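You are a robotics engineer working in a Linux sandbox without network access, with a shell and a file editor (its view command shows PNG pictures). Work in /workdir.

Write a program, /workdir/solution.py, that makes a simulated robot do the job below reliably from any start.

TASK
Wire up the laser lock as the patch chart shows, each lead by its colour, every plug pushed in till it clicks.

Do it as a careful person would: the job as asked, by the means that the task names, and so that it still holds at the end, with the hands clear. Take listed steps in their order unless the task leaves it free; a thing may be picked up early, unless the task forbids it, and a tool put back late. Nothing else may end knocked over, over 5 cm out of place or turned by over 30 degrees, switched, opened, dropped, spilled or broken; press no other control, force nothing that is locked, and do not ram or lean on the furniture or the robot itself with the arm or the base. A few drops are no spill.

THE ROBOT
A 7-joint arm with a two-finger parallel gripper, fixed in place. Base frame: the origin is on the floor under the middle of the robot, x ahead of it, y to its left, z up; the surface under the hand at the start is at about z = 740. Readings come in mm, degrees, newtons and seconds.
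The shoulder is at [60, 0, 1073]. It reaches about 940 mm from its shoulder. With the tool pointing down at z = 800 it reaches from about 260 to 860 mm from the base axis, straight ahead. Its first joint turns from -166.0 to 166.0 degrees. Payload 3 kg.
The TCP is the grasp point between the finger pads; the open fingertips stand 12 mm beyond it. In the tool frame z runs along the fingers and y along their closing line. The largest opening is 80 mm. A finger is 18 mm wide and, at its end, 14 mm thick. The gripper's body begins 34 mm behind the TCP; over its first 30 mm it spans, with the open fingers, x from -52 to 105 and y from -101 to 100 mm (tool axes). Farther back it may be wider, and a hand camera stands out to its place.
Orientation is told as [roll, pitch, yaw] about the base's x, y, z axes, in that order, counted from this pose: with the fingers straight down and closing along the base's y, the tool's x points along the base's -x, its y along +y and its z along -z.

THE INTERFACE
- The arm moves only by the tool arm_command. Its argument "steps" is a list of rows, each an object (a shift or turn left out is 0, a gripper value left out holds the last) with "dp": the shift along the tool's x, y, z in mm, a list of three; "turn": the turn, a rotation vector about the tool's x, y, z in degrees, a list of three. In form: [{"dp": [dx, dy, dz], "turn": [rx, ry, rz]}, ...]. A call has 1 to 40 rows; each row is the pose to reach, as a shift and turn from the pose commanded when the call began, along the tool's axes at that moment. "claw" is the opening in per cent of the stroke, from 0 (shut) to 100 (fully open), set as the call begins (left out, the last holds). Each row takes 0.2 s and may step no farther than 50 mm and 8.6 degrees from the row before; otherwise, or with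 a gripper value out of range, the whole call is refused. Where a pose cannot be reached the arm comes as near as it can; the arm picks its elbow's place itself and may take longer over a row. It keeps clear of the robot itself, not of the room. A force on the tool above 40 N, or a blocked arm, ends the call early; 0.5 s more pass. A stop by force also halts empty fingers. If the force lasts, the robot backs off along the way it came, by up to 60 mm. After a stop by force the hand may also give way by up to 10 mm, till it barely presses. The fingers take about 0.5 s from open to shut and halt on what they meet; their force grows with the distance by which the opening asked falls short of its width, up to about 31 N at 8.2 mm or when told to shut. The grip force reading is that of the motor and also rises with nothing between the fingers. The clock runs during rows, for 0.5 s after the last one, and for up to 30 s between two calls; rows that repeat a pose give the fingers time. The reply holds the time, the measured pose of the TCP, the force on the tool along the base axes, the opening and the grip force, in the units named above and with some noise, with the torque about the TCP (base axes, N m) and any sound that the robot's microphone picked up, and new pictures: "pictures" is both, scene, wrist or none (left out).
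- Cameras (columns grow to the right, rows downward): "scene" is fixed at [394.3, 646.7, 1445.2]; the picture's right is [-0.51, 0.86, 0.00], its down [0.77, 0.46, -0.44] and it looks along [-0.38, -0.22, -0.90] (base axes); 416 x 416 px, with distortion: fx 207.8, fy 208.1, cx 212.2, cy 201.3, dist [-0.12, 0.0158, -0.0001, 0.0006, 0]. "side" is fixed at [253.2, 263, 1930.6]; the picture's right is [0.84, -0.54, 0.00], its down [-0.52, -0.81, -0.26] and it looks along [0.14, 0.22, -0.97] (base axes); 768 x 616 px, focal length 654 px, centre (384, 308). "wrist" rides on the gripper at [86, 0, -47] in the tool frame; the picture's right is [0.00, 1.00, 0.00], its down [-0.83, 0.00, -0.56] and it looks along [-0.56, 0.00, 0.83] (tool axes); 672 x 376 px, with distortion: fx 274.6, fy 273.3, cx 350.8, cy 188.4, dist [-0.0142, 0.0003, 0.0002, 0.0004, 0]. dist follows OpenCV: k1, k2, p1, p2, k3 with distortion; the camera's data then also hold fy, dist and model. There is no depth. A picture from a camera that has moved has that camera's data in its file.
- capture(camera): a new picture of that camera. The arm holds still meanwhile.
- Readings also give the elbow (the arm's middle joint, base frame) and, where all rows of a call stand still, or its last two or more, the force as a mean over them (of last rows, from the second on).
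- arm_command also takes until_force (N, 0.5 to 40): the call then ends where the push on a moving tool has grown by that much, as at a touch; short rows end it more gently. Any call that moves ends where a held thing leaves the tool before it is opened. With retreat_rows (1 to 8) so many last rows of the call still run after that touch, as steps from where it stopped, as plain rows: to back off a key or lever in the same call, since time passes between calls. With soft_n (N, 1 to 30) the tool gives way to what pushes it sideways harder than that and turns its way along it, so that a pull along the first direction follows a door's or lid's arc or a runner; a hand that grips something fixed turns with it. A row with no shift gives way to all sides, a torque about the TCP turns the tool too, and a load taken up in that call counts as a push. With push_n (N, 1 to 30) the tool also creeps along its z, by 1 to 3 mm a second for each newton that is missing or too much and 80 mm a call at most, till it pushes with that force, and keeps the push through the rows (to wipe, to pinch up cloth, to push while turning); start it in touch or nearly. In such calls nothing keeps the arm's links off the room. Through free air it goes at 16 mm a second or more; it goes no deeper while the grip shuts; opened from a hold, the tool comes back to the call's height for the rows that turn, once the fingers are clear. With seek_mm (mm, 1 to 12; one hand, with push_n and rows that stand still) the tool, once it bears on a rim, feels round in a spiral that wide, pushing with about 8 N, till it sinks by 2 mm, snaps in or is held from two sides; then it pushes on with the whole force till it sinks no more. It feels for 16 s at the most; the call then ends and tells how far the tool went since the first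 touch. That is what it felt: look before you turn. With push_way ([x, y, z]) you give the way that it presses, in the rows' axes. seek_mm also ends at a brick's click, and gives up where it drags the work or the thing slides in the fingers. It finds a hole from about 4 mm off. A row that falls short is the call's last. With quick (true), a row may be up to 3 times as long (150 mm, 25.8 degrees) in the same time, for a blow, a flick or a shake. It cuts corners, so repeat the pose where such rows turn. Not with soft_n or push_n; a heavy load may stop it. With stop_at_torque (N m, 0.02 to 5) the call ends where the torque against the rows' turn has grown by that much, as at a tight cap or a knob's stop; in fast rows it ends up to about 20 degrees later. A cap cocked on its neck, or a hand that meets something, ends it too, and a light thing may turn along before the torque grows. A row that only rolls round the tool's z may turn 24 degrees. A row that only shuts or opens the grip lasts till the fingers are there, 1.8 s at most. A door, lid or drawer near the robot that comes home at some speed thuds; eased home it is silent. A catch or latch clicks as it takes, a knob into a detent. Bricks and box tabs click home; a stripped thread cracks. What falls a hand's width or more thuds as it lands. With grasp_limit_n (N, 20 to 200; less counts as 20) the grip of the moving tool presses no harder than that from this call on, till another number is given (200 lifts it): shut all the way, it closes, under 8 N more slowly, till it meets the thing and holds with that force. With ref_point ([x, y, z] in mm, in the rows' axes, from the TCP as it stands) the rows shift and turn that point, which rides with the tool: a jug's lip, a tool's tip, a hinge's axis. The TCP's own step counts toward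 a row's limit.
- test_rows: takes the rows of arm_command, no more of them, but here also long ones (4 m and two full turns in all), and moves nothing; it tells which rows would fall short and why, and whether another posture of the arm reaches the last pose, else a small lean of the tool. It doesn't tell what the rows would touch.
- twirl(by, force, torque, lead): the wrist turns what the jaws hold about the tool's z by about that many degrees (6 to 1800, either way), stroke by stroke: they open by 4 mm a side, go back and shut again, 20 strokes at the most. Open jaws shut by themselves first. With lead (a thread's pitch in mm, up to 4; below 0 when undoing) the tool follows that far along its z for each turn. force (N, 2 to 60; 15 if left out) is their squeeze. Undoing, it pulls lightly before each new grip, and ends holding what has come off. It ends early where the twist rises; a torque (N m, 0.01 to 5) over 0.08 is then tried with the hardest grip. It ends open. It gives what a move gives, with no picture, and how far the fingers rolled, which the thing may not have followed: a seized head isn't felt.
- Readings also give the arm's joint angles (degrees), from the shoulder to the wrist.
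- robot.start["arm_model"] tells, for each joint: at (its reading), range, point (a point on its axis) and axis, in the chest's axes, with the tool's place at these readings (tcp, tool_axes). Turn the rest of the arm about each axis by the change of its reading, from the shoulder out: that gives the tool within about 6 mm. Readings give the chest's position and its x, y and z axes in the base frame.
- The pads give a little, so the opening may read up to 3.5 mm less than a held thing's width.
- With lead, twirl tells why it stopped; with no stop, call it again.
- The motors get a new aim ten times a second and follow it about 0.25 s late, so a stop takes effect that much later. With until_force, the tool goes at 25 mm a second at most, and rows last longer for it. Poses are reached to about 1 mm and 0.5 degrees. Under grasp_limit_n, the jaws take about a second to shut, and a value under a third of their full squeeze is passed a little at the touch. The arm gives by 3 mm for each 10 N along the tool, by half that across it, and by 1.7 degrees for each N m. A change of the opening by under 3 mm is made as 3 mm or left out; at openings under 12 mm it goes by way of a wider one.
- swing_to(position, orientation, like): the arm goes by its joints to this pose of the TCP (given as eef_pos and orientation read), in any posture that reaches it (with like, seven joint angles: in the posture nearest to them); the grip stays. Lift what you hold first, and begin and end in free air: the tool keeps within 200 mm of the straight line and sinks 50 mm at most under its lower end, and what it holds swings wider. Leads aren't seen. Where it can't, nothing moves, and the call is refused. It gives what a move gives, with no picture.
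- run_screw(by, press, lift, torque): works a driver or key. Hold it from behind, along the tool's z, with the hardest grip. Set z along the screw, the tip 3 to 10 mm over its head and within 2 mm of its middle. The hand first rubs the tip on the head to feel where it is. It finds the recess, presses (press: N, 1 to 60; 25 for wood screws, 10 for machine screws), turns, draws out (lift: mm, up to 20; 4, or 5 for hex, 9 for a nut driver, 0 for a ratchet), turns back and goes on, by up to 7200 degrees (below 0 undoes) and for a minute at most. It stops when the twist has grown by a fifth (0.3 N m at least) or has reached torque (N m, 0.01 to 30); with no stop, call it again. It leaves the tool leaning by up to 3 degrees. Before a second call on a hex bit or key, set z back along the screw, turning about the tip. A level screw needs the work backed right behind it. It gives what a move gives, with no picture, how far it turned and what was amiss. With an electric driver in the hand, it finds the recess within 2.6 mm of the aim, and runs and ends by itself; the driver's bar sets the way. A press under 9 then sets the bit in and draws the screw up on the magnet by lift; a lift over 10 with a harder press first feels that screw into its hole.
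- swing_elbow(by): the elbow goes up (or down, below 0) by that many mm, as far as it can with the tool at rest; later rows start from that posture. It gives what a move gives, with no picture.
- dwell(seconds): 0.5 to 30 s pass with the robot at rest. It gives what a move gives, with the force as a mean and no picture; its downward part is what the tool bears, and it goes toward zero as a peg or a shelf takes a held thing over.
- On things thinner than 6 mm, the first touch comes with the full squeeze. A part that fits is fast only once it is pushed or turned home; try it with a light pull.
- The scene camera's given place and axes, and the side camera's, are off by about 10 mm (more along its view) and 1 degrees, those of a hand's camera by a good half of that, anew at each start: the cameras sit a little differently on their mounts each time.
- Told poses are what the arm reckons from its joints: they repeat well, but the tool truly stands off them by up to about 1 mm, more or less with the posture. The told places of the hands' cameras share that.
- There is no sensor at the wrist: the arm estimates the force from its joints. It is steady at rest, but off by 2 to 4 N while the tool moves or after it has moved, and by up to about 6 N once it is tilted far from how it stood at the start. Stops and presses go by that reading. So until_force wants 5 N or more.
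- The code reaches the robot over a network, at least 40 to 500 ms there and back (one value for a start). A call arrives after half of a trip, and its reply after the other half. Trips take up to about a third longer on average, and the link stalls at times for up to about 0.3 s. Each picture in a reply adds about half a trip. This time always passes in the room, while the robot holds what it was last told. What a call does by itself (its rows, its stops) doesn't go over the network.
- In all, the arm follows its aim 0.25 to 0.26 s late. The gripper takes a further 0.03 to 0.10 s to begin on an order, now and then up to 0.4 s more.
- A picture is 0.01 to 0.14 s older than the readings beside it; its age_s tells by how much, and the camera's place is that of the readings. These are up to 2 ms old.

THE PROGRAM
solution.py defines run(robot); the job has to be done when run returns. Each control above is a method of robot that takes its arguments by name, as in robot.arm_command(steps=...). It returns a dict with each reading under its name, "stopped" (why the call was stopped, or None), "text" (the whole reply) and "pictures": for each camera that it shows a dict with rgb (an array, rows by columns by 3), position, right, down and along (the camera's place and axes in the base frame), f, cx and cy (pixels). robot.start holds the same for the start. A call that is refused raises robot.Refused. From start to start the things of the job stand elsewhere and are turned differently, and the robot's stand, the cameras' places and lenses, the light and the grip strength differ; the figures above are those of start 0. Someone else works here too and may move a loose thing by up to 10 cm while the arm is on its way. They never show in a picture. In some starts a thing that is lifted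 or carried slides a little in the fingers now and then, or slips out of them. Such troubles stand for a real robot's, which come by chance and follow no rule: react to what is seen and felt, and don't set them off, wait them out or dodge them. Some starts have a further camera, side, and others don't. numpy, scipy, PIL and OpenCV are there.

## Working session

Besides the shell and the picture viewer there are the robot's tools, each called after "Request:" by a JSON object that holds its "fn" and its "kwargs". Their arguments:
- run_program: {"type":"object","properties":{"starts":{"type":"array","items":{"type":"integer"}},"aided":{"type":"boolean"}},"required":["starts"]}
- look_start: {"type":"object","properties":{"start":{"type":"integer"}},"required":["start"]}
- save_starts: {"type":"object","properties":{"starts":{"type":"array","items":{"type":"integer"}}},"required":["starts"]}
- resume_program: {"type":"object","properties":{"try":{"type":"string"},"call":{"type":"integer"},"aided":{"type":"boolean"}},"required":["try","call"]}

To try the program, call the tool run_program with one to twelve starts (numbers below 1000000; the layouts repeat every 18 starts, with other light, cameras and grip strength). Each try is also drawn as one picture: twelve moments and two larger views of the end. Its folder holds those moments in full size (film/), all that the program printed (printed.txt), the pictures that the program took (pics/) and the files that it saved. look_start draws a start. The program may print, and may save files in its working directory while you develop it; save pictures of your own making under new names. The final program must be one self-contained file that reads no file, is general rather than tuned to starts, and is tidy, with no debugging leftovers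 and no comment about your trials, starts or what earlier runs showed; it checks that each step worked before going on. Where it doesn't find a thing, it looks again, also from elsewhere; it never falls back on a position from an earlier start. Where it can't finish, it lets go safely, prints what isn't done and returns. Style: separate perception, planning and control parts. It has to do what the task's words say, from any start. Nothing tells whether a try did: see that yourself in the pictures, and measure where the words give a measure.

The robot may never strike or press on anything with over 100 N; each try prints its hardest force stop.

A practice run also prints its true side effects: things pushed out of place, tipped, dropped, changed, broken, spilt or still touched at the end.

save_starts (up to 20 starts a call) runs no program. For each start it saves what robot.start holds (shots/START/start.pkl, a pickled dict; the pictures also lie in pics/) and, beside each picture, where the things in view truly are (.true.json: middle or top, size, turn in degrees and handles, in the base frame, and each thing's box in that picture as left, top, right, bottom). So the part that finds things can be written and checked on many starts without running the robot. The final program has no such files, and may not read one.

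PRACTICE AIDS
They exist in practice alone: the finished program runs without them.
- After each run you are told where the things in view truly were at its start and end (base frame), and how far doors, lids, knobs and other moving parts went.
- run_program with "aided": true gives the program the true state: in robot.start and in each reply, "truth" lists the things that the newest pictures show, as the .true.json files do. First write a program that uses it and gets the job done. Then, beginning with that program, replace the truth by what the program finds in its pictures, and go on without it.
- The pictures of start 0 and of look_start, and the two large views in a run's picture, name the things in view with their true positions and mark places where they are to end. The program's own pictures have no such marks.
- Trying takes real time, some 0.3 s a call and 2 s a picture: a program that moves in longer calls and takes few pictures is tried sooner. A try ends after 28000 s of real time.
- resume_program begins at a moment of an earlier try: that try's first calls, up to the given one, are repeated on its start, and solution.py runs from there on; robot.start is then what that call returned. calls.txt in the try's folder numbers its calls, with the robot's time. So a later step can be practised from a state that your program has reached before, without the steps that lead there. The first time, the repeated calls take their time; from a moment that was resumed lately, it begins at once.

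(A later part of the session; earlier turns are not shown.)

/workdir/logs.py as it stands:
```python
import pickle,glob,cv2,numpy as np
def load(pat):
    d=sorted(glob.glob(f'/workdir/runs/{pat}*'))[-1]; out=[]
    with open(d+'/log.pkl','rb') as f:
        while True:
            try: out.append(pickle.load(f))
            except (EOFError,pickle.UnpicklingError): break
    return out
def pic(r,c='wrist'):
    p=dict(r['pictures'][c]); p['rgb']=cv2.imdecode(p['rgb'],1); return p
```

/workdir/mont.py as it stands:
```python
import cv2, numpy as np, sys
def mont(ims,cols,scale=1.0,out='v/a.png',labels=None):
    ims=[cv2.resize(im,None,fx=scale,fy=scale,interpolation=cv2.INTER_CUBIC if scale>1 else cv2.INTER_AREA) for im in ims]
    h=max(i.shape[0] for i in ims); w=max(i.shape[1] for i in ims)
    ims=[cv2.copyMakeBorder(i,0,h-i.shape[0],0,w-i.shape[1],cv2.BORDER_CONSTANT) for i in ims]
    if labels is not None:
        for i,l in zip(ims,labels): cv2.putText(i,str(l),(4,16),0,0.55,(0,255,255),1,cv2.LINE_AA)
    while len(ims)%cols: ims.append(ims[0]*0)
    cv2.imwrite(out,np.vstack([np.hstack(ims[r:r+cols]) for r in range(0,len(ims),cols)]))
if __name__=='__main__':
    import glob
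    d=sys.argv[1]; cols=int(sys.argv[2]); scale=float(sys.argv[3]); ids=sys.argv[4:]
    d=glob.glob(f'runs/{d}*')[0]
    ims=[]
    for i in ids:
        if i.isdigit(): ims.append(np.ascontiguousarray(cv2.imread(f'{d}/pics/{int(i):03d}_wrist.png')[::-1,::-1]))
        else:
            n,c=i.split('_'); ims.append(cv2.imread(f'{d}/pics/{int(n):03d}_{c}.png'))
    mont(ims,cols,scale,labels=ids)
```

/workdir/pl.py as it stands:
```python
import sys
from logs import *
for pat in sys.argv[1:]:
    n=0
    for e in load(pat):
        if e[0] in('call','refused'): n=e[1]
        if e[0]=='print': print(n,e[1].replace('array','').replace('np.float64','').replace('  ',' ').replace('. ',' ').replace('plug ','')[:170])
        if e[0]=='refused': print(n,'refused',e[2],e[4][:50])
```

```bash
cd /workdir && cat src/60_job.py
```

```text
# ======================================================================================
# Control: the job
# ======================================================================================

class Job:
    """Looks, plans and acts, one plug at a time, till every socket is filled."""

    ROUNDS = 70

    def __init__(self, robot):
        self.robot, self.arm = robot, Arm(robot)
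        self.calibration = self.planner = None
        self.overviews = []                     # the table views of the last survey
        self.far_plugs = {}                     # where the loose plug of a half-plugged lead should lie
        self.unsure = set()                     # filled sockets whose plugs may have been tugged

    # ---- finding the boxes

    def find_bench(self):
        """Find the boxes roughly from afar, then measure the sockets with the hand camera."""
        table_z = self.robot.start["chest position"][2] - SHOULDER_H
        fixed = [name for name in self.robot.start["pictures"] if name != "wrist"]
        pictures = [self.robot.start["pictures"][name] for name in fixed]
        for azimuth, margin in ((None, 0.1), (45, 0.08), (0, 0.06), (90, 0.04), (-45, 0.02), (135, 0), (-90, 0)):
            if azimuth is not None:
                self.arm.use_frame(Frame())
                pose = np.array([*(self.arm.kinematics.shoulder + 430 * heading(azimuth) + 150 * UP), azimuth, -5, 0])
                self.arm.swing(pose, self.arm.kinematics.best_posture([pose, pose])[0])
                pictures = [self.arm.picture()] + [self.robot.capture(camera=name)["pictures"][name] for name in fixed]
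            guesses = guess_benches([View(picture, Frame()) for picture in pictures], table_z)
            sure = guesses and guesses[0][0] > max([0.3] + [score + margin for score, _ in guesses[1:]])
            if sure and self.calibrate(guesses[0][1]):
                self.planner = Planner(self.arm.kinematics, self.calibration.sockets)
                return
        raise Trouble("the sockets were not found")

    def pictures_from(self, poses):
        """Pictures from those of these poses that the arm can take."""
        for pose in poses:
            try:
                self.arm.travel(np.array(pose, float))
            except Trouble:
                continue
            yield self.arm.picture()

    def calibrate(self, frame):
        self.arm.use_frame(frame)
        pictures = list(self.pictures_from([u, -130, 180, 90, 0, 0] for u in (170, 500)))
        self.calibration = match_socket_row(pictures, frame)
        if self.calibration is None:
            return False
        self.calibration.add(pictures)
        self.arm.use_frame(self.calibration.frame)
        for picture in self.pictures_from(socket_view_poses()):
            self.calibration.add([picture])
        sound = self.calibration.finish()
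        self.arm.use_frame(self.calibration.frame)
        return sound

    # ---- looking at the leads

    def table_view(self, picture):
        return TableView(self.calibration.view(picture), self.arm.pose, self.arm.width,
                         self.calibration.sockets[sorted(self.planner.filled)])

    def loose_colours(self):
        return [colour for colour in COLOURS if len(self.planner.filled_of(colour)) < 2]

    def survey(self, spots, height=290):
        """Look down on these spots of the table and note the plugs and cords there."""
        if self.arm.opening < 70:
            self.arm.move(self.arm.pose, opening=80)
        poses = [overhead_pose(self.arm.kinematics, np.array([*spot, 0.0]), height) for spot in spots]
        views = [self.table_view(picture) for picture in self.pictures_from(pose for pose in poses if pose is not None)]
        self.overviews = views
        self.planner.plugs = distinct([plug for view in views for colour in self.loose_colours()
                                       for plug in find_plugs(view, colour)])
        self.planner.cords = {colour: KDTree(np.vstack([view.cord(colour) for view in views] + [np.zeros((0, 2))]))
                              for colour in COLOURS}

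    def survey_table(self, again):
        """Look over the whole table; when looking again, from other places."""
        places = (-20, 340, 700) if not again else np.array([-90, 170, 440, 720]) + (again * 37) % 90
        places = sorted(places, reverse=bool(self.arm.pose[0] > 340))
        self.survey([(u, -105 - 25 * (again % 3)) for u in places])

    def find_again(self, plug):
        """From over a plug, find it and its neighbours anew; gives that view and the plug."""
        view = self.table_view(self.arm.picture())
        near = distinct([found for colour in self.loose_colours() for found in find_plugs(view, colour)])
        seen = [found for found in near if found.colour == plug.colour and np.linalg.norm(found.at - plug.at) < 25
                and abs(near_angle(found.yaw - plug.yaw, 0)) < 35]
        if not seen:
            raise Trouble(f"the {plug.colour} plug is not where it was")
        self.planner.plugs = near + [old for old in self.planner.plugs if all(
            new.colour != old.colour or np.linalg.norm(new.at - old.at) > 25 for new in near)]
        return view, seen[0]

    # ---- handling plugs

    def grasp_for(self, plug, carry):
        grasp = self.planner.grasp(plug, backward=carry.socket is None)
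        if grasp is None:
            raise Trouble(f"no room for the hand at the {plug.colour} plug")
        grasp[3] = near_angle(grasp[3], self.arm.pose[3])
        return grasp

    def reaches(self, start, *path):
        """Ask the arm whether it gets to a start and along a path from there, and remember where it doesn't."""
        short = self.arm.shortfall(start, *path)
        if short is not None:
            print("  barred", short.round())
            self.planner.barred.append((start, short))
        return short is None

    def pick(self, carry):
        """Take a plug from the table; gives how much lower than usual it sits in the fingers."""
        arm = self.arm
        self.planner.note_setback("grasp", carry.plug)
        arm.travel(hover_poses(carry.grasp)[0], carry.posture)
        high, plug = self.find_again(carry.plug)
        grasp = self.grasp_for(plug, carry)
        if not self.reaches(grasp, *carry.path):
            self.planner.setbacks.pop()
            raise Trouble(f"the arm would not get through with the {plug.colour} plug")
        arm.move(at_height(grasp, 130), opening=GRIP_OPENING)
        if not arm.move(hover_poses(grasp)[1], rest=1, pictures="wrist"):
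            raise Trouble("the hand met something on its way down")
        low = self.table_view(arm.reply["pictures"]["wrist"])
        unmoved = np.linalg.norm(plug.at - carry.plug.at) < 7
        over = sorted(self.overviews, key=lambda view: np.linalg.norm(view.view.eye - plug.at))[:int(unmoved)]
        plug = measure_plug([high, low] + over, plug)
        print("  measured", plug.colour, plug.at.round(1), round(plug.yaw), round(plug.pitch, 1), round(plug.quality, 2), unmoved)
        if plug.quality < 0.15:
            raise Trouble(f"the {plug.colour} plug has moved or is covered")
        if plug.at[2] < PLUG_R + 1.2 and abs(plug.pitch) < 4:
            plug = plug._replace(at=np.r_[plug.at[:2], PLUG_R], pitch=0.0)
        grasp = self.grasp_for(plug, carry)
        arm.move(shifted(grasp, 16 * UP), rest=1)
        arm.move(grasp, step=3, until_force=10)
        if arm.pose[2] > grasp[2] + 1.5 or np.linalg.norm(arm.pose[:2] - grasp[:2]) > 3:
            raise Trouble(f"the fingers did not get down to the {plug.colour} plug")
        arm.grip(0)
        print("  gripped", arm.width, grasp[2].round(1), (arm.pose - grasp).round(1), arm.force.round(1))
        if not arm.holding or arm.width < 10.6:
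            raise Trouble(f"the fingers did not close on the {plug.colour} plug alone")
        self.planner.setbacks.pop()
        return arm.pose[2] - grip_pose(plug.at, plug.yaw, plug.pitch)[2]

    def carry_along(self, *corners, slack=30.0, **options):
        arrived = self.arm.move(*corners, slack=slack, **options)
        if not self.arm.holding:
            raise Trouble("the plug slipped out of the fingers")
        if not arrived:
            raise Trouble("the arm did not get through with the plug")

    def push_in(self, socket, rise):
        """Push the held plug into a socket till it clicks, trying round about if it has shifted in the fingers."""
        arm = self.arm
        for aside, higher, beyond in ((0, 0, 7), (0, 2.2, 10), (0, 4.5, 10), (0, -2.2, 12), (2.5, 1, 12), (-2.5, 1, 12)):
            before, near, home = (shifted(self.planner.at_socket(socket, short, 1.3 * rise + higher), [aside, 0, 0])
                                  for short in (16, 12, -beyond))
            self.carry_along(before, rest=1, slack=4, pictures="wrist")
            arm.move(near, home, step=2, until_force=24)
            print("  push", socket, higher + aside / 10 or 0, round(rise, 1), arm.reply.get("heard"), (arm.pose - self.planner.at_socket(socket, 0, rise))[:3].round(1), arm.force.round(1), arm.width)
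            if arm.heard("snap"):
                return
            self.carry_along(shifted(before, [0, -5, 0]), step=8)
        raise Trouble(f"the plug did not click into {list(SOCKETS)[socket]}")

    def put_down(self, carry):
        """Lay a plug that is still in the hand back on the table, so that it can be taken anew."""
        arm = self.arm
        if arm.pose[2] < 100 and arm.pose[1] > -70:
            arm.move(shifted(arm.pose, [0, -20, 0]), shifted(arm.pose, [0, -50, 70]), step=15)
        if carry.far_plug is None:
            here = np.argmin([np.linalg.norm(pose[:3] - arm.pose[:3]) for pose in carry.path])
            arm.move(*carry.path[here::-1], step=25, slack=30)
        else:
            ways = islice(self.planner.lay_downs(carry.plug, arm.pose), 6)
            path = next((way.path for way in ways if arm.shortfall(*way.path) is None), carry.path[1::-1])
            arm.move(*path[:3], step=25, ramp=6, rest=6, slack=30)
            arm.move(*path[2:] or path, step=18, slack=30)
        arm.move(at_height(arm.pose, 19), step=4, until_force=8)

    def let_go(self):
        """Open the fingers a little and take the hand straight up."""
        arm = self.arm
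        arm.grip(max(GRIP_OPENING + 2, arm.width + 6) if arm.width < 70 else 80)
        back = np.array([0, -12 if arm.pose[1] > -60 else 0, 0])
        if arm.pose[2] < 150:
            arm.move(shifted(arm.pose, 22 * UP + back / 2), at_height(shifted(arm.pose, back), 150))

    def deliver(self, carry, rise):
        """Carry the held plug along its path and push it home, or set it down if it has no socket."""
        arm, colour = self.arm, carry.plug.colour
        try:
            if carry.far_plug is None:
                self.carry_along(*carry.path, step=25, ramp=2)
            else:
                self.carry_along(*carry.path[:2], step=22, ramp=6)
                self.carry_along(carry.path[2], step=30, ramp=6, rest=6)
                self.carry_along(*carry.path[3:], step=18, ramp=2)
            if carry.socket is None:
                arm.move(shifted(arm.pose, -15 * UP), step=4, until_force=8)
            else:
                self.push_in(carry.socket, rise)
                self.planner.filled.add(carry.socket)
                self.far_plugs[colour] = carry.far_plug
                print(f"{colour} plug clicked into {list(SOCKETS)[carry.socket]}", arm.reply["time_s"])
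        except Trouble:
            if arm.holding:
                self.put_down(carry)
            raise
        self.let_go()

    def take_seated(self, socket, posture=None):
        """Shut the fingers on the plug in a socket; tell whether there is one."""
        arm, home = self.arm, self.planner.at_socket(socket, 0, -0.6)
        over = shifted(home, [0, -6, 30])
        if posture is not None or abs(arm.pose[0] - home[0]) > 100 or abs(arm.pose[3] - 90) > 10:
            arm.travel(hover_poses(home)[0], posture)
        arm.move(at_height(over, 120), over, opening=GRIP_OPENING)
        if not arm.move(home, step=4, until_force=10):
            raise Trouble(f"the fingers came down on something at {list(SOCKETS)[socket]}")
        arm.grip(0)
        if not arm.holding:
            self.planner.filled.discard(socket)
        return arm.holding

    def press_home(self, socket):
        """Make sure by feel that a socket holds its plug, all the way in."""
        if self.take_seated(socket):
            self.arm.move(self.planner.at_socket(socket, -8, -0.6), step=2, until_force=20)
        print("  pressed", socket, self.arm.width, self.arm.reply.get("heard"), (self.arm.pose - self.planner.at_socket(socket))[:3].round(1))
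        self.unsure.discard(socket)
        self.let_go()

    def lay_anew(self, colour):
        """Pull a half-plugged lead out again and lay it so that its loose plug lands somewhere better."""
        arm, planner = self.arm, self.planner
        socket, = planner.filled_of(colour)
        if self.far_plugs.get(colour) is not None:
            planner.note_setback("landing", self.far_plugs[colour])
        drawn = planner.at_socket(socket, 22, -0.6)
        carry = planner.first_carry(Plug(colour, seated_plug(planner.sockets[socket]), 90.0, 0.0, 1.0), drawn)
        if carry is None:
            raise Trouble(f"no other way to lay the {colour} lead")
        if not self.take_seated(socket, carry.posture):
            raise Trouble(f"the {colour} plug was not in its socket")
        if not self.reaches(drawn, *carry.path):
            raise Trouble(f"the arm would not get through with the {colour} plug")
        pops = arm.pops
        arm.move(drawn, step=2)
        arm.pops = pops
        print("  pulled", arm.reply.get("heard"), arm.width, arm.reply["stopped"])
        if arm.holding:
            planner.filled.discard(socket)
        else:
            arm.pops += 1
        self.deliver(carry, 0.0)

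    def rake(self, rake):
        """Draw a plug away from the panel with a fingertip."""
        arm, planner = self.arm, self.planner
        planner.note_setback("rake", rake.plug)
        arm.travel(hover_poses(rake.start)[0], rake.posture)
        _, plug = self.find_again(rake.plug)
        rake = planner.rake(plug)
        if rake is None:
            raise Trouble(f"no room for a finger behind the {plug.colour} plug")
        if not self.reaches(rake.start, *rake.stroke):
            raise Trouble(f"the arm would not get behind the {plug.colour} plug")
        arm.move(at_height(rake.start, 130), opening=rake.opening)
        arm.move(shifted(rake.start, 16 * UP), step=25, rest=1)
        arm.move(rake.start, step=3, until_force=8)
        print("  rake", plug.colour, plug.at.round(), round(plug.yaw), rake.opening, rake.start.round(), rake.stroke[1][:2].round(), (arm.pose - rake.start)[:3].round(1))
        stuck = max(0.0, arm.pose[2] - rake.start[2])
        arm.move(*[shifted(pose, stuck * UP) for pose in rake.stroke], step=5, turn=2, until_force=12)
        arm.move(shifted(arm.pose, [0, 6, 0]), shifted(arm.pose, [0, 14, 25]), at_height(arm.pose, 150))

    # ---- the whole

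    def finish_lead(self, colour):
        """Put the second plug of a lead in."""
        far = self.far_plugs.get(colour)
        for again in range(0 if far is None else -1, 2):
            if again < 0:
                self.survey([(far.at[0], -150)])
            else:
                self.survey_table(again)
            loose = [plug for plug in self.planner.plugs if plug.colour == colour]
            if loose:
                break
        print("  far plug", None if far is None else far.at[:2].round(), [(p.at[:2].round(), round(p.yaw), round(p.quality, 2)) for p in loose])
        carry = self.planner.second_carry(loose[0]) if loose else None
        if carry is None:
            self.lay_anew(colour)
        else:
            self.deliver(carry, self.pick(carry))

    def start_lead(self, again):
        """Put the first plug of a loose lead in, or make room for that."""
        self.survey_table(again)
        move = self.planner.next_move()
        note("plan", (self.planner.plugs, move, set(self.planner.filled)))
        if move is None:
            raise Trouble("no plug can be taken")
        if isinstance(move, Rake):
            self.rake(move)
            return
        if move.socket is None:
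            self.planner.note_setback("turn", move.plug)
        self.deliver(move, self.pick(move))

    def inspect(self):
        """Look along the panels, and feel at every socket that ought to be filled but shows its hole."""
        if self.arm.opening < 70:
            self.arm.move(self.arm.pose, opening=80)
        places = sorted((60, 240, 440, 620), reverse=bool(self.arm.pose[0] > 340))
        pictures = self.pictures_from([u, -110, 170, 90, 0, 0] for u in places)
        holes = set().union(*map(self.calibration.open_sockets, pictures))
        print("  holes", sorted(holes), "missed", sorted(set(range(16)) - holes - self.planner.filled))
        for socket in sorted(holes & self.planner.filled):
            self.press_home(socket)

    def step(self, again):
        """Do the next thing that is needed; tell whether all is done."""
        filled = self.planner.filled
        half = [colour for colour in COLOURS if len(self.planner.filled_of(colour)) == 1]
        if self.arm.pops:
            print("a plug was heard coming out")
            self.arm.pops, self.unsure = 0, set(filled)
            self.inspect()
        elif half:
            self.finish_lead(half[again % len(half)])
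        elif len(filled) < len(SOCKETS):
            self.start_lead(again)
        elif self.unsure:
            for socket in sorted(self.unsure):
                self.press_home(socket)
        else:
            self.inspect()
            return len(filled) == len(SOCKETS)
        return False

    def wire(self):
        failures = 0
        for _ in range(self.ROUNDS):
            try:
                if failures > 7 or self.step(failures):
                    break
                failures = 0
            except Trouble as trouble:
                print(f"trying again: {trouble}", self.arm.reply["time_s"])
                failures += 1
                self.let_go()


def run(robot):
    job = Job(robot)
    job.find_bench()
    c = job.calibration
    note('cal', (c.frame.origin, c.frame.yaw, c.mount, c.sockets))
    print('cal', c.frame.origin.round(1), np.percentile(np.abs(c._errors(c.values)[:-13]), [50, 95]).round(2))
    job.wire()
    print("filled", len(job.planner.filled))
```

```bash
cd /workdir && cp -r src src_016; for s in 149 150; do echo "=== $s"; python3 pl.py 016_start$s | grep -v "measured\|gripped" | cut -c1-170; done
```

```text
=== 149
6 refused swing_to it found no way there; nothing moved
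8 refused swing_to it found no way there; nothing moved
32 cal [357.8 426.5 739.8] [0.12 0.42]
48  rake purple [407 -63  6.] 187 0 [437 -49 17 97 20  0.] [ 400 -171.] [-0.2 -0.5 -0.1]
72  push 8 0 2.7 snap [ 0.6 2.5 -0.6] [ -0.2 -11.2 -0.1] 11.9
72 white clicked into CLOCK REF 159.0
77  far [ 117 -160.] [(([ 129., -218.]), 202, (0.88))]
88  push 6 0 0.4 None [ 0.3 -2.5 0.5] [-2 -2.1 0 ] 12.2
91  push 6 2.2 0.4 None [ 0.3 -3.1 0.9] [ 0.8 -2.8 0 ] 12.2
94  push 6 4.5 0.4 None [ 0.3 -4.2 3.1] [-0.9 -1.2 -2.6] 12.2
97  push 6 -2.2 0.4 None [ 0.7 -5.3 -2.6] [-2.3 -1.6 0.3] 12.2
100  push 6 1.25 0.4 None [ 2.9 -6.5 0.9] [ 0.2 -1.2 -0.4] 12.2
103  push 6 0.75 0.4 None [-1.3 -6.4 0 ] [ 0.4 -0.6 -0.9] 12.2
107 trying again: the did not click into MIXER REF 238.7
112  far [ 117 -160.] [(([ 134., -214.]), 190, (0.9))]
114 trying again: the white is not where it was 255.0
118  far [ 117 -160.] [(([ 135., -214.]), 190, (0.88))]
120 trying again: the white is not where it was 269.2
124  far [ 117 -160.] [(([ 134., -214.]), 191, (0.88))]
130  pulled pop 11.9 None
135  push 6 0 0.0 snap [ 0.4 -0.4 -0.8] [ -4.9 -22.4  2.3] 11.9
135 white clicked into MIXER REF 314.0
140  far [ 530 -175.] [(([ 516., -163.]), 5, (0.85))]
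151  push 8 0 1.7 None [ 0.1 -1.6 -0.4] [ 1.2 -1.9 -2.9] 12.2
154  push 8 2.2 1.7 None [ 0.4 -2.8 1.6] [ 0 -0.7 -2.2] 12.2
157  push 8 4.5 1.7 None [ 0.6 -4.7 4.1] [-1.8 -4.3 0.8] 11.9
160  push 8 -2.2 1.7 None [ 0.4 -4.5 -2.2] [ 0.3 -1  0.8] 12.2
163  push 8 1.25 1.7 None [ 3.1 -4.9 1.2] [-0.5 -1.9 -0.6] 12.2
166  push 8 0.75 1.7 None [-2.4 10.2 2.4] [ 0.4 -4.5 1.8] 12.2
170 trying again: the did not click into CLOCK REF 392.4
175  far [ 530 -175.] [(([ 511., -167.]), 38, (0.89))]
186  push 8 0 0.2 None [ 0.6 -7 -0.4] [ 0.1 -1.3 -0.8] 12.2
189  push 8 2.2 0.2 None [ 0.6 -2.4 2 ] [-1.1 -1.9 -1 ] 12.2
192  push 8 4.5 0.2 None [ 0.4 -3  3.6] [-0.4 -1.1 -0.9] 11.9
195  push 8 -2.2 0.2 None [ 0.2 -5.9 -3.5] [-0.1 -3.2 -0.8] 11.9
198  push 8 1.25 0.2 None [ 3.3 -6.9 -0.2] [ 0 -1.8 0.1] 11.9
201  push 8 0.75 0.2 None [-2.2 -6.9 0 ] [-0.5 -4.7 0.8] 12.2
205 trying again: the did not click into CLOCK REF 467.1
210  far [ 530 -175.] [(([ 509., -166.]), 38, (0.91))]
221  push 8 0 0.2 snap [ 0.4 1.7 -0.2] [ -1.7 -16.9  1.6] 12.2
221 white clicked into CLOCK REF 500.8
244  push 13 0 0.1 snap [0.3 0.1 0 ] [ -4.6 -20.8  2.9] 11.6
244 purple clicked into LASER MOD 565.9
249  far [ 352 -175.] [(([ 350., -190.]), 192, (0.92))]
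260  push 9 0 0.3 snap [ 0.5 1.3 -0.2] [ -3.5 -16.4  2.8] 11.9
260 purple clicked into CLOCK MOD 601.5
303  push 7 0 1.0 snap [0.1 2.2 0.1] [ -1.5 -12.5  1.8] 11.9
303 blue clicked into MIXER ERR 714.2
308  far [ 33 -160.] [(([ 33., -152.]), 169, (0.92))]
319  push 10 0 -0.2 snap [ 0.5 2.1 -0.4] [ -1.7 -14.4  1.7] 12.2
319 blue clicked into SERVO IN 750.7
334  rake black [-113 -66  6.] 161 0 [-80 -66 17 71 20  0.] [-116 -185.] [-0.4 0.6 0 ]
357  push 12 0 0.2 snap [ 0.5 2.6 -0.4] [ -3.7 -14.5  2.7] 11.9
357 black clicked into SERVO SLOW 848.4
362  far [ 299 -175.] [(([ 316., -212.]), 197, (0.81))]
373  push 15 0 0.9 snap [0.2 1.9 0.4] [ -4.1 -13.3  2.8] 11.9
373 black clicked into LASER PZT 883.9
395  push 4 0 -0.2 snap [ 0.1 1.2 -0.5] [ 1.3 -18.2  3.6] 12.2
395 red clicked into MIXER SIG 941.5
400  far [ 459 -160.] [(([ 457., -169.]), -5, (0.9))]
406  pulled pop 11.9 None
411  push 0 0 0.0 None [ 0.2 -4.3 -1.4] [ 0.5 -1.6 -1.1] 11.9
414  push 0 2.2 0.0 snap [0.1 1.5 0.5] [ -0.5 -22.5  2.3] 11.9
414 red clicked into DETECTOR OUT 994.0
419  far [ 273 -160.] [(([ 278., -157.]), 353, (0.91))]
425  pulled pop 11.9 None
430  push 4 0 0.0 snap [ 0.2 0.7 -0.2] [ 0.9 -21.8  4.1] 11.9
430 red clicked into MIXER SIG 1039.2
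435  far [ -87 -160.] [(([ -83., -158.]), 191, (0.95))]
441  pulled pop 11.9 None
446  push 0 0 0.0 snap [ 0.2 0 -0.4] [ 0 -22.1  4.7] 11.9
446 red clicked into DETECTOR OUT 1083.8
451  far [ 273 -160.] [(([ 243., -236.]), 330, (0.95))]
457  pulled pop 12.2 None
462  push 0 0 0.0 snap [ 0.1 -0 -0.5] [ -1.3 -19  0 ] 12.2
462 red clicked into DETECTOR OUT 1127.8
469  far [ 254 -190.] [(([ 274., -176.]), 347, (0.93))]
475  pulled pop 11.9 None
480  push 0 0 0.0 snap [ 0.4 -1.3 -1.1] [-1.1 -4.5 0.6] 11.9
480 red clicked into DETECTOR OUT 1176.3
487  far [ 254 -190.] [(([ 258., -209.]), 342, (0.92))]
493  pulled pop 11.9 None
498  push 4 0 0.0 snap [ 0.2 -0.9 -0.7] [ 0 -3 -0.3] 11.9
498 red clicked into MIXER SIG 1224.3
503  far [ -87 -160.] [(([ -83., -155.]), 187, (0.91))]
509  pulled pop 11.9 None
514  push 0 0 0.0 snap [ 0.1 0 -0.2] [ -1.2 -20.8  5.3] 11.9
514 red clicked into DETECTOR OUT 1268.0
519  far [ 273 -160.] [(([ 225., -256.]), 330, (0.92))]
525  pulled pop 12.2 None
530  push 4 0 0.0 snap [ 0.3 -0.2 -1.1] [ -1.3 -18.7  2.3] 11.9
530 red clicked into MIXER SIG 1312.7
535  far [ -87 -160.] [(([ -82., -182.]), 193, (0.94))]
541  pulled pop 11.9 None
546  push 4 0 0.0 snap [ 0.2 -0 -0.3] [ -2.2 -20.4  3 ] 11.9
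546 red clicked into MIXER SIG 1357.2
551  far [ -68 -190.] [(([ -64., -185.]), 180, (0.94))]
557  pulled pop 11.9 None
562 time cap
=== 150
26 cal [-148.7 605.2 739.8] [0.19 0.62]
45  push 7 0 0.8 snap [ 0.5 -0.3 -0.3] [ 1.7 -3.5 1.4] 11.3
45 blue clicked into MIXER ERR 87.6
52  far [ 579 -160.] [(([ 577., -159.]), 0, (0.84))]
63  push 10 0 1.8 snap [0 1.5 0.1] [ -0.3 -15.8  2.5] 11.3
63 blue clicked into SERVO IN 119.1
86  push 13 0 0.1 snap [ 0  0.3 -0 ] [ -2.9 -19.4  4.1] 11.3
86 purple clicked into LASER MOD 173.4
93  far [ 353 -175.] [(([ 354., -191.]), 189, (0.88))]
104  push 9 0 -0.5 snap [ 0.1 1.2 -0.6] [ -2.8 -15.3  2.8] 12.1
104 purple clicked into CLOCK MOD 205.3
121  rake white [679 -44  6.] 6 0 [647 -37 17 96 20  0.] [ 647 -178.] [0.2 0.4 0.4]
135  barred [ 809 -169 410 157  6  0.]
135 trying again: the arm would not get through with the black 259.3
158  push 6 0 2.1 None [ 0.2 -2.9 -0.7] [ 1.5 -2.4 0.3] 10.9
161  push 6 2.2 2.1 None [ 0.4 -0  2 ] [-0.5 -0.5 1.8] 10.9
164  push 6 4.5 2.1 snap [0.2 2.8 4 ] [ 1.5 -4.4 0.1] 10.9
164 white clicked into MIXER REF 322.7
169  far [  2 -175.] [(([ -9., -168.]), 185, (0.92))]
180  push 8 0 0.4 snap [-0.1 0.7 0.4] [ -3.1 -21.2  3.2] 11.3
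180 white clicked into CLOCK REF 352.6
204  push 15 0 0.6 snap [ 0.2 -0.2 -0.1] [ -6.5 -20.5  2 ] 11.3
204 black clicked into LASER PZT 408.1
211  far [ 424 -160.] [(([ 422., -163.]), 180, (0.66))]
222  push 12 0 -0.5 snap [ 0.2 0.4 -0.4] [ -4.7 -20  4.9] 11.7
222 black clicked into SERVO SLOW 440.6
237  rake orange [ -70 -103  6.] 180 0 [-39 -93 17 90 20  0.] [ -39 -174.] [ 0.8 -0.2 0 ]
262  push 11 0 0.3 snap [ 0  1 -0.2] [ 1.2 -1.8 0.3] 11.3
262 orange clicked into SERVO FAST 530.2
269  far [ 797 -160.] [(([ 776., -153.]), 7, (0.84))]
280  push 14 0 2.1 snap [ 0.5 -0.4 0.2] [ -7.4 -21.4  3.5] 11.7
280 orange clicked into LASER CUR 560.5
297  rake green [196 -45  6.] -8 0 [167 -32 18 82 26  0.] [ 167 -172.] [-0.1 -0.3 0.3]
319  push 0 0 -0.2 snap [-0  1.8 -0 ] [ 1.8 -17  4.9] 12.1
319 red clicked into DETECTOR OUT 642.7
324  far [ 273 -160.] [(([ 267., -204.]), 334, (0.87))]
330  pulled pop 11.7 None
335  push 0 0 0.0 snap [-0 -1.3 -0.4] [ 1 -1.3 -0.1] 11.3
335 red clicked into DETECTOR OUT 682.6
342  far [ 273 -160.] [(([ 286., -133.]), -1, (0.86))]
348  pulled pop 12.1 None
353  push 0 0 0.0 snap [ 0.1 -2.3 -0.4] [ 1.3 -2.4 -0.4] 11.3
353 red clicked into DETECTOR OUT 724.5
360  far [ 254 -190.] [(([ 287., -144.]), 349, (0.87))]
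366  pulled pop 11.7 None
371  push 4 0 0.0 snap [ 0.1 0.4 -0.6] [ 3.7 -21.5 -0.9] 11.7
371 red clicked into MIXER SIG 768.7
379  far [ 440 -190.] [(([ 467., -165.]), 346, (0.82))]
385  pulled pop 11.7 None
390  push 0 0 0.0 snap [ 0.1 -0 -0.6] [ 3.2 -20.1  2.4] 11.7
390 red clicked into DETECTOR OUT 813.4
397  far [ 254 -190.] [(([ 262., -211.]), 333, (0.87))]
403  pulled pop 11.7 None
408  push 0 0 0.0 snap [ 0.2 -0.6 -0.6] [ 2.8 -4.4 1.6] 11.7
408 red clicked into DETECTOR OUT 856.0
415  far [ 273 -160.] [(([ 287., -133.]), -3, (0.86))]
421  pulled pop 11.7 None
426  push 4 0 0.0 snap [ 0.4 -0.3 -0.5] [ 1.8 -2.1 0.2] 11.7
426 red clicked into MIXER SIG 899.4
434  far [ 440 -190.] [(([ 464., -164.]), -8, (0.81))]
440  pulled pop 12.1 None
445  push 0 0 0.0 snap [ 0.2 0.6 -0.3] [ 5.2 -19.5  2.4] 11.7
445 red clicked into DETECTOR OUT 943.6
452  far [ 254 -190.] [(([ 277., -178.]), 341, (0.87))]
458  pulled pop 11.7 None
463  push 4 0 0.0 snap [ 0.3 -0.7 -0.3] [ 1 -3.3 0.2] 11.7
463 red clicked into MIXER SIG 986.7
471  far [ 459 -160.] [(([ 472., -134.]), 6, (0.89))]
477  pulled pop 11.7 None
482  push 0 0 0.0 snap [0.3 0.3 0.1] [ 6.3 -20.6  3 ] 11.7
482 red clicked into DETECTOR OUT 1030.9
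489  far [ 273 -160.] [(([ 286., -155.]), 343, (0.87))]
495  pulled pop 12.1 None
500  push 4 0 0.0 snap [ 0.4 -0.2 -0.9] [ 2.7 -4.6 0 ] 12.1
500 red clicked into MIXER SIG 1074.7
508  far [ 440 -190.] [(([ 464., -164.]), -5, (0.82))]
514  pulled pop 11.7 None
519  push 0 0 0.0 snap [0.2 0.2 0.3] [ 7.4 -20.7  0.4] 11.7
519 red clicked into DETECTOR OUT 1119.6
526  far [ 254 -190.] [(([ 274., -188.]), 339, (0.87))]
532  pulled pop 12.1 None
537  push 4 0 0.0 snap [ 0.4 -0.4 -1.4] [ 1.6 -1.6 0 ] 12.1
537 red clicked into MIXER SIG 1162.3
545  far [ 459 -160.] [(([ 460., -162.]), -2, (0.82))]
551  pulled pop 11.7 None
556  push 0 0 0.0 snap [ 0.1 -0.4 0.4] [ 0.7 -1.7 0.9] 11.7
556 red clicked into DETECTOR OUT 1208.0
563  far [ 273 -160.] [(([ 275., -184.]), 346, (0.86))]
569  pulled pop 11.7 None
574  push 0 0 0.0 snap [-0.1 -0.2 0.4] [ 4.4 -20  2.1] 11.7
574 red clicked into DETECTOR OUT 1248.9
581  far [ 254 -190.] [(([ 276., -164.]), -3, (0.87))]
587  pulled pop 11.7 None
592  push 4 0 0.0 snap [ 0.4 -1.7 -0.3] [ 1.4 -2.1 0.4] 11.3
592 red clicked into MIXER SIG 1293.0
600  far [ 459 -160.] [(([ 474., -134.]), 5, (0.88))]
606  pulled pop 12.1 None
611  push 4 0 0.0 snap [ 0.2 0.4 -0.4] [ 1.1 -20  3.7] 12.1
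611 red clicked into MIXER SIG 1337.9
616  far [ 440 -190.] [(([ 449., -192.]), 351, (0.88))]
622  pulled pop 11.7 None
627  push 0 0 0.0 snap [ 0.3 -0.3 0.8] [ 1.4 -1.3 -1.6] 11.7
627 red clicked into DETECTOR OUT 1378.3
634  far [ 273 -160.] [(([ 278., -173.]), 343, (0.87))]
640  pulled pop 11.7 None
641 time cap
```

```bash
cd /workdir && cat devtail.py top.py pl.py cs.py
```

```text
# ---- development wrapper
import pickle as _pk, time as _tm, traceback as _tb
_LOG=[]
def _put(x):
    with open('log.pkl','ab') as f: _pk.dump(x,f)
def _plain(x):
    if isinstance(x,tuple) and hasattr(x,'_fields'): return {'_':type(x).__name__,**{k:_plain(v) for k,v in x._asdict().items()}}
    if isinstance(x,(list,tuple)): return [_plain(v) for v in x]
    return x
def note(tag,val=None): _put(('note',tag,_plain(val)))
def _slim(r):
    r=dict(r); r['pictures']={c:{**p,'rgb':cv2.imencode('.png',p['rgb'],[cv2.IMWRITE_PNG_COMPRESSION,1])[1]} for c,p in (r.get('pictures') or {}).items()}; return r
class _Spy:
    def __init__(s,r): s._r=r; s.start=r.start; s.Refused=r.Refused; s.n=0; _put(('start',_slim(r.start)))
    def __getattr__(s,name):
        def f(**kw):
            s.n+=1
            try: r=getattr(s._r,name)(**kw)
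            except s.Refused as e:
                _put(('refused',s.n,name,kw,str(e))); raise
            _put(('call',s.n,name,kw,_slim(r)))
            if r.get('time_s',0)>CAP: raise SystemError('cap')
            return r
        return f
_run=run
def run(robot):
    global print
    _p=print; t=_tm.time(); last=[]
    def print(*a,**k):
        s=' '.join(str(x) for x in a); _put(('print',s)); last.append(s)
    try: _run(_Spy(robot))
    except SystemError: print('time cap')
    except Exception: print(_tb.format_exc()[-500:])
    for s in last[-TAIL:]: _p(s)
    _p('wall',round(_tm.time()-t),'cpu',round(_tm.process_time()))
TAIL=1; CAP=1400
# top.py run [from to]: rectified overhead mosaics of each survey
from data import *
from mont import mont
import sys
def surveys(pat):
    L=load(pat); o,y,m,S=[e[2] for e in L if e[0]=='note' and e[1]=='cal'][0]; F=Frame(o,y); out=[]; cur=[]; on=False
    for e in L:
        if e[0]=='note' and e[1]=='cal': on=True
        if not on: continue
        if e[0]=='call' and 'eef_pos' in e[4]:
            r=e[4]; h=F.local(r['eef_pos'])[2]
            if 'wrist' in r['pictures'] and h>170 and r['width']>60:
                v=View(pic(r),F,m); v.n=e[1]; v.hand=hand_pose(F.local(r['eef_pos']),F.axes.T@Rotation.from_euler('xyz',r['orientation'],degrees=True).as_matrix()@FINGERS_DOWN); v.opening=r['width']; cur.append(v)
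            elif cur and (h<165 or r['width']<60): out.append([cur,None]); cur=[]
        if e[0]=='note' and e[1]=='plan': out.append([cur,e[2]]); cur=[]
    if cur: out.append([cur,None])
    return out,S,F,L
def mosaic(views,cell=1.5):
    G=grid([-270,60,4],[cell,0,0],[0,-cell,0],int(1220/cell),int(360/cell)); im=np.zeros(G.shape,np.uint8); best=np.full(G.shape[:2],1e9)
    for v in views:
        d=np.where(v.shows(G),np.linalg.norm(G-v.eye,axis=2),1e9); k=d<best; im[k]=v.sample(G)[k]; best=np.minimum(best,d)
    return gam(im)
if __name__=='__main__':
    SS,S,F,L=surveys(sys.argv[1]); a,b=(int(sys.argv[2]),int(sys.argv[3])) if len(sys.argv)>2 else (0,9999); ims=[];lab=[]
    px=lambda p:(int((p[0]+270)/1.5),int((60-p[1])/1.5))
    for views,plan in SS:
        if not views or not a<=views[0].n<=b: continue
        im=mosaic(views); t=str(views[0].n)
        if plan and plan[1]:
            m=plan[1]; cv2.circle(im,px(m['plug']['at']),14,(255,255,255)); t+=f" {m['_']} {m['plug']['colour']} {m.get('socket','')}"
            P=m.get('path') or m.get('stroke'); cv2.polylines(im,[np.array([px(m['plug']['at'])]+[px(p) for p in P])],False,(255,255,0))
            if m.get('far_plug'): cv2.drawMarker(im,px(m['far_plug']['at']),(255,255,0),markerSize=8)
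        ims.append(im); lab.append(t)
    mont(ims[:14],2,labels=lab[:14])
import sys
from logs import *
for pat in sys.argv[1:]:
    n=0
    for e in load(pat):
        if e[0] in('call','refused'): n=e[1]
        if e[0]=='print': print(n,e[1].replace('array','').replace('np.float64','').replace('  ',' ').replace('. ',' ').replace('plug ','')[:170])
        if e[0]=='refused': print(n,'refused',e[2],e[4][:50])
# cs.py run a-b ...: call summaries
from data import *
import sys
np.set_printoptions(suppress=True,linewidth=220,precision=0)
L=load(sys.argv[1]); c=[e[2] for e in L if e[0]=='note' and e[1]=='cal']; F=Frame(*c[0][:2]) if c else Frame()
R=[tuple(map(int,(a.split('-')*2)[:2])) for a in sys.argv[2:]]
for e in L:
    if e[0]=='call' and any(a<=e[1]<=b for a,b in R):
        r=e[4]
        if 'eef_pos' not in r: print(e[1],e[2]); continue
        p=hand_pose(F.local(r['eef_pos']),F.axes.T@Rotation.from_euler('xyz',r['orientation'],degrees=True).as_matrix()@FINGERS_DOWN)
        kw={k:v for k,v in e[3].items() if k not in('steps','like','position','orientation')}
        extra=[l for l in r['text'].split('\n') if 'short' in l or 'note' in l]
        print(e[1],e[2][:5],len(e[3].get('steps',[])),r['time_s'],p.round(1),np.array(r['joint angles']).round(),r['width'],(np.array(r['contact_force'])@F.axes).round(),kw or '',r.get('heard') or '',(r['stopped'] or '')[:60],extra or '')
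```

```bash
cd /workdir && for s in 151 157; do echo "=== $s"; python3 pl.py 016_start$s | grep -v "measured\|gripped\|clicked" | cut -c1-150 | head -75; done
```

```text
=== 151
26 cal [-149  603.9 739.5] [0.09 0.3 ]
28 refused swing_to it found no way there; nothing moved
30 refused swing_to it found no way there; nothing moved
37  barred [ 808 -169 410 157  6  0.]
37 trying again: the arm would not get through with the black 66.0
62  push 7 0 0.4 snap [ 0.9 2.4 -1.1] [ 1.9 -15.5  1.1] 12.0
69  far [ 579 -160.] [(([ 576., -177.]), -4, (0.91))]
80  push 10 0 1.8 snap [ 1  0.5 -0.7] [ -0.1 -22.9  3.9] 11.2
97  rake white [638 -46  6.] -3 0 [607 -36 18 87 26  0.] [ 573 -150.] [-0.1 0.1 -0.6]
119  push 12 0 0.4 snap [ 0.4 2 -0.1] [ -0.5 -14.6  1.8] 11.7
124  far [ 290 -160.] [(([ 339., -261.]), 217, (0.7))]
135  push 15 0 0.5 snap [ 1.2 -1.9 -0.5] [ -5.3 -21.2  3 ] 11.7
159  push 11 0 1.0 snap [ 0.4 2.2 -0.1] [ -0.9 -14.1  2.6] 11.8
166  far [ 796 -160.] [(([ 792., -166.]), 0, (0.95))]
177  push 14 0 0.2 snap [ 0.5 -0.6 -0.1] [ -2 -19.2  3.8] 11.7
201  push 8 0 2.1 snap [ 0.5 1 -0.2] [ -0.7 -17.3  3.5] 11.2
206  far [ 117 -160.] [(([ 115., -155.]), 179, (0.87))]
217  push 6 0 0.7 snap [ 0.6 2.7 -1.3] [ 3.5 -11.1  3.7] 12.2
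236  rake green [ 17 -63  6.] 195 0 [ 45 -45 17 105 20  0.] [ 45 -167.] [ 0.4 -0  0.8]
258  push 5 0 -0.3 snap [ 0.9 2.3 -1.2] [ 1.5 -15.6  3 ] 12.2
263  far [ 499 -160.] [(([ 468., -174.]), 4, (0.91))]
274  push 3 0 2.6 snap [ 0.1 1.5 -0.1] [ 1.1 -14.9  4.3] 11.5
296  push 0 0 -0.5 snap [ 0.5 2.5 -0.7] [ 4.4 -12  2.5] 12.2
301  far [ 264 -175.] [(([ 264., -191.]), 352, (0.95))]
307  pulled pop 11.7 None
312  push 0 0 0.0 snap [0.5 0.3 0.4] [ 4.6 -21.4  4.6] 11.7
319  far [ 281 -145.] [(([ 273., -151.]), 5, (0.9))]
325  pulled pop 11.7 None
330  push 0 0 0.0 snap [ 0.6 -0.5 -0.2] [ 1.8 -2.1 1.4] 11.7
337  far [ 264 -175.] [(([ 273., -170.]), -6, (0.95))]
343  pulled pop 12.0 None
348  push 4 0 0.0 snap [ 0.2 0 -0.5] [ 0.8 -1  0.5] 11.8
356  far [ 459 -160.] [(([ 457., -170.]), -5, (0.92))]
362  pulled pop 11.7 None
367  push 0 0 0.0 snap [ 0.3 -0.2 -0.4] [ 1.1 -1  0 ] 11.7
374  far [ 281 -145.] [(([ 271., -144.]), 4, (0.92))]
380  pulled pop 11.8 None
385  push 4 0 0.0 snap [ 0.4 0.3 -0.3] [ 3 -2.3 1.2] 11.7
393  far [ 440 -190.] [(([ 427., -184.]), 8, (0.92))]
399  pulled pop 11.7 None
404  push 0 0 0.0 snap [ 0.2 -0.5 0.2] [ 2 -3  0.1] 11.7
411  far [ 264 -175.] [(([ 272., -171.]), 352, (0.95))]
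417  pulled pop 11.8 None
422  push 4 0 0.0 snap [0.4 1.2 0.3] [ 3.7 -19.1  3 ] 11.7
430  far [ 459 -160.] [(([ 457., -153.]), 3, (0.94))]
441  push 0 0 1.4 snap [0.3 2 0.1] [ 4.1 -15.7  3.9] 11.7
463  push 1 0 0.1 snap [ 0.4 1.5 -0.4] [ 3.5 -16.7  1.6] 11.7
468  far [ 304 -175.] [(([ 282., -233.]), 337, (0.93))]
474  pulled pop 11.7 None
479  push 2 0 0.0 snap [ 0.4 0.4 -0.7] [ 5.6 -21.2  3.1] 11.5
487  far [ 357 -175.] [(([ 363., -180.]), 352, (0.94))]
493  pulled pop 11.5 None
498  push 1 0 0.0 snap [ 0.6 -0.1 -0.3] [-0.6 0.4 -0.3] 11.4
505  far [ 321 -145.] [(([ 322., -154.]), 342, (0.91))]
511  pulled pop 11.5 None
516  push 1 0 0.0 snap [0.4 0.3 0.2] [ 5.7 -23.4  2.4] 11.5
524  far [ 304 -175.] [(([ 298., -168.]), 7, (0.94))]
532  pulled pop 11.2 None
537  push 2 0 0.0 snap [ 0.5 -0.3 0.3] [ 0.7 -3  1.2] 11.2
545  far [ 374 -145.] [(([ 370., -152.]), 0, (0.94))]
551  pulled pop 11.5 None
556  push 2 0 0.0 snap [ 0.4 0.1 -0.2] [ 2.3 -3.8 0.8] 11.5
564  far [ 357 -175.] [(([ 355., -174.]), 0, (0.93))]
570  pulled pop 11.8 None
575  push 1 0 0.0 snap [ 0.4 0.8 -0.8] [ 7.2 -21.4  1.9] 11.8
582  far [ 321 -145.] [(([ 307., -161.]), 1, (0.93))]
588  pulled pop 11.7 None
593  push 1 0 0.0 snap [ 0.6 0.4 -0.3] [ 2.5 -0.7 -0.6] 11.7
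597 time cap
=== 157
32 cal [286.9 497 739.7] [0.1 0.33]
48  rake purple [428 -58  6.] 190 0 [457 -43 17 100 20  0.] [ 495 -169.] [ 0.8 -0.1 1.2]
70  push 10 0 -0.1 snap [-0  2.6 -0.3] [ -2.2 -14.1 -3.4] 12.0
75  far [ 219 -175.] [(([ 235., -218.]), 195, (0.9))]
86  push 7 0 0.0 snap [-0  1.2 -0.4] [ -1.5 -15.9  0.5] 12.0
110  push 8 0 0.7 snap [-0.2 1.8 -0.8] [ -1.3 -13.6 -1.4] 12.0
115  far [ 126 -175.] [(([ 118., -179.]), 191, (0.89))]
126  push 6 0 0.3 snap [-0  1.1 -0.1] [ -2.3 -17  3.3] 11.8
143  rake black [158 -84  6.] -10 0 [129 -69 17 80 20  0.] [ 99 -170.] [-1  0.3 -0 ]
165  push 4 0 0.3 snap [-0.2 1.2 -0.3] [ -2 -17.7  3.4] 11.8
170  far [ -78 -175.] [(([ -61., -168.]), 182, (0.86))]
181  push 0 0 1.9 snap [-0.3 1.1 -0.3] [ -1.3 -17.1  0.4] 11.5
196  rake yellow [646 -84  6.] -2 0 [616 -73 17 88 20  0.] [ 616 -173.] [0.4 0.3 1.1]
218  push 11 0 0.2 snap [-0.2 1.6 -0.4] [ -4.6 -15.8  2.7] 11.8
223  far [ 796 -160.] [(([ 785., -188.]), 349, (0.93))]
234  push 14 0 0.3 snap [-0.1 1.2 -0.4] [ -5.4 -13.8  2.3] 11.8
256  push 13 0 0.0 snap [0.1 2.1 0 ] [ -6 -15.3  1.5] 11.8
261  far [ 352 -175.] [(([ 365., -170.]), 186, (0.89))]
272  push 9 0 0.3 snap [-0.1 1.8 -0.3] [ -2.9 -13.9  2.3] 11.8
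295  push 3 0 0.1 snap [ 0  1.7 -0.9] [ -2.2 -14.9  0 ] 11.8
300  far [-121 -190.] [(([-132., -196.]), 192, (0.83))]
311  push 5 0 0.2 snap [-0.1 1.4 -0.3] [ -0.1 -18.3  3.5] 11.8
325  barred [585 -71 190 139 10  0.]
325 trying again: the arm would not get through with the black 748.7
338  barred [ 313 -169 410 109  6  0.]
338 trying again: the arm would not get through with the black 777.0
351  barred [ 218 -169 410 110  6  0.]
351 trying again: the arm would not get through with the black 803.9
375  push 1 0 0.1 snap [-0.2 1.3 -0.1] [ -0.9 -19.3  4 ] 11.8
380  far [ 294 -190.] [(([ 303., -189.]), -8, (0.91))]
386  pulled pop 11.8 None
391  push 2 0 0.0 snap [-0.1 0.2 0.3] [ 3.9 -23.3  0.8] 11.8
396  far [ 357 -175.] [(([ 358., -162.]), 4, (0.93))]
402  pulled pop 11.8 None
407  push 1 0 0.0 snap [-0.4 -0.6 -0.2] [ 0.3 -21.4  5.6] 11.5
412  far [ 313 -160.] [(([ 286., -157.]), 286, (0.91))]
418  pulled pop 11.8 None
423  push 2 0 0.0 snap [-0.1 0.1 -0.6] [ -2.4 -22.3  4.5] 11.8
428  far [ 374 -145.] [(([ 339., -138.]), 16, (0.85))]
434  pulled pop 11.8 None
439  push 1 0 0.0 snap [-0.5 -0.6 -0.6] [ -1.4 -21.4  5.6] 11.5
446  far [ 313 -160.] [(([ 276., -207.]), 285, (0.93))]
452  pulled pop 11.5 None
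457  push 2 0 0.0 snap [ 0.1 -0.4 -0.5] [-0 -2.4 -1 ] 11.5
462  far [ 357 -175.] [(([ 358., -191.]), 347, (0.91))]
468  pulled pop 12.0 None
473  push 1 0 0.0 snap [-0.4 0.5 -0.6] [ -2.2 -19  3.3] 12.0
478  far [ 294 -190.] [(([ 305., -189.]), 340, (0.93))]
484  pulled pop 11.8 None
489  push 2 0 0.0 snap [-0.1 -0 -0.3] [ -2.3 -19.9  4.1] 11.5
494  far [ 374 -145.] [(([ 335., -153.]), 318, (0.9))]
500  pulled pop 11.8 None
505  push 1 0 0.0 snap [-0.1 -0.1 -0.2] [ -2.6 -22.8  5 ] 11.8
512  far [ 313 -160.] [(([ 308., -168.]), 317, (0.92))]
518  pulled pop 11.8 None
523  push 2 0 0.0 snap [-0 -0.6 -0.5] [-0.8 -4.1 0.4] 11.5
528  far [ 357 -175.] [(([ 358., -179.]), 330, (0.9))]
534  pulled pop 11.5 None
539  push 1 0 0.0 snap [-0.4 -0.8 -0.7] [-2.6 -2.8 2.1] 11.5
544  far [ 294 -190.] [(([ 305., -185.]), 340, (0.91))]
550  pulled pop 11.5 None
555  push 2 0 0.0 snap [-0.4 -0.8 -0.7] [-2 -3.3 0.2] 11.5
560  far [ 374 -145.] [(([ 338., -134.]), 302, (0.89))]
566  pulled pop 11.5 None
571  push 1 0 0.0 snap [-0.5 0 -0.1] [ -1.8 -18.6  1.1] 11.5
572 time cap
```

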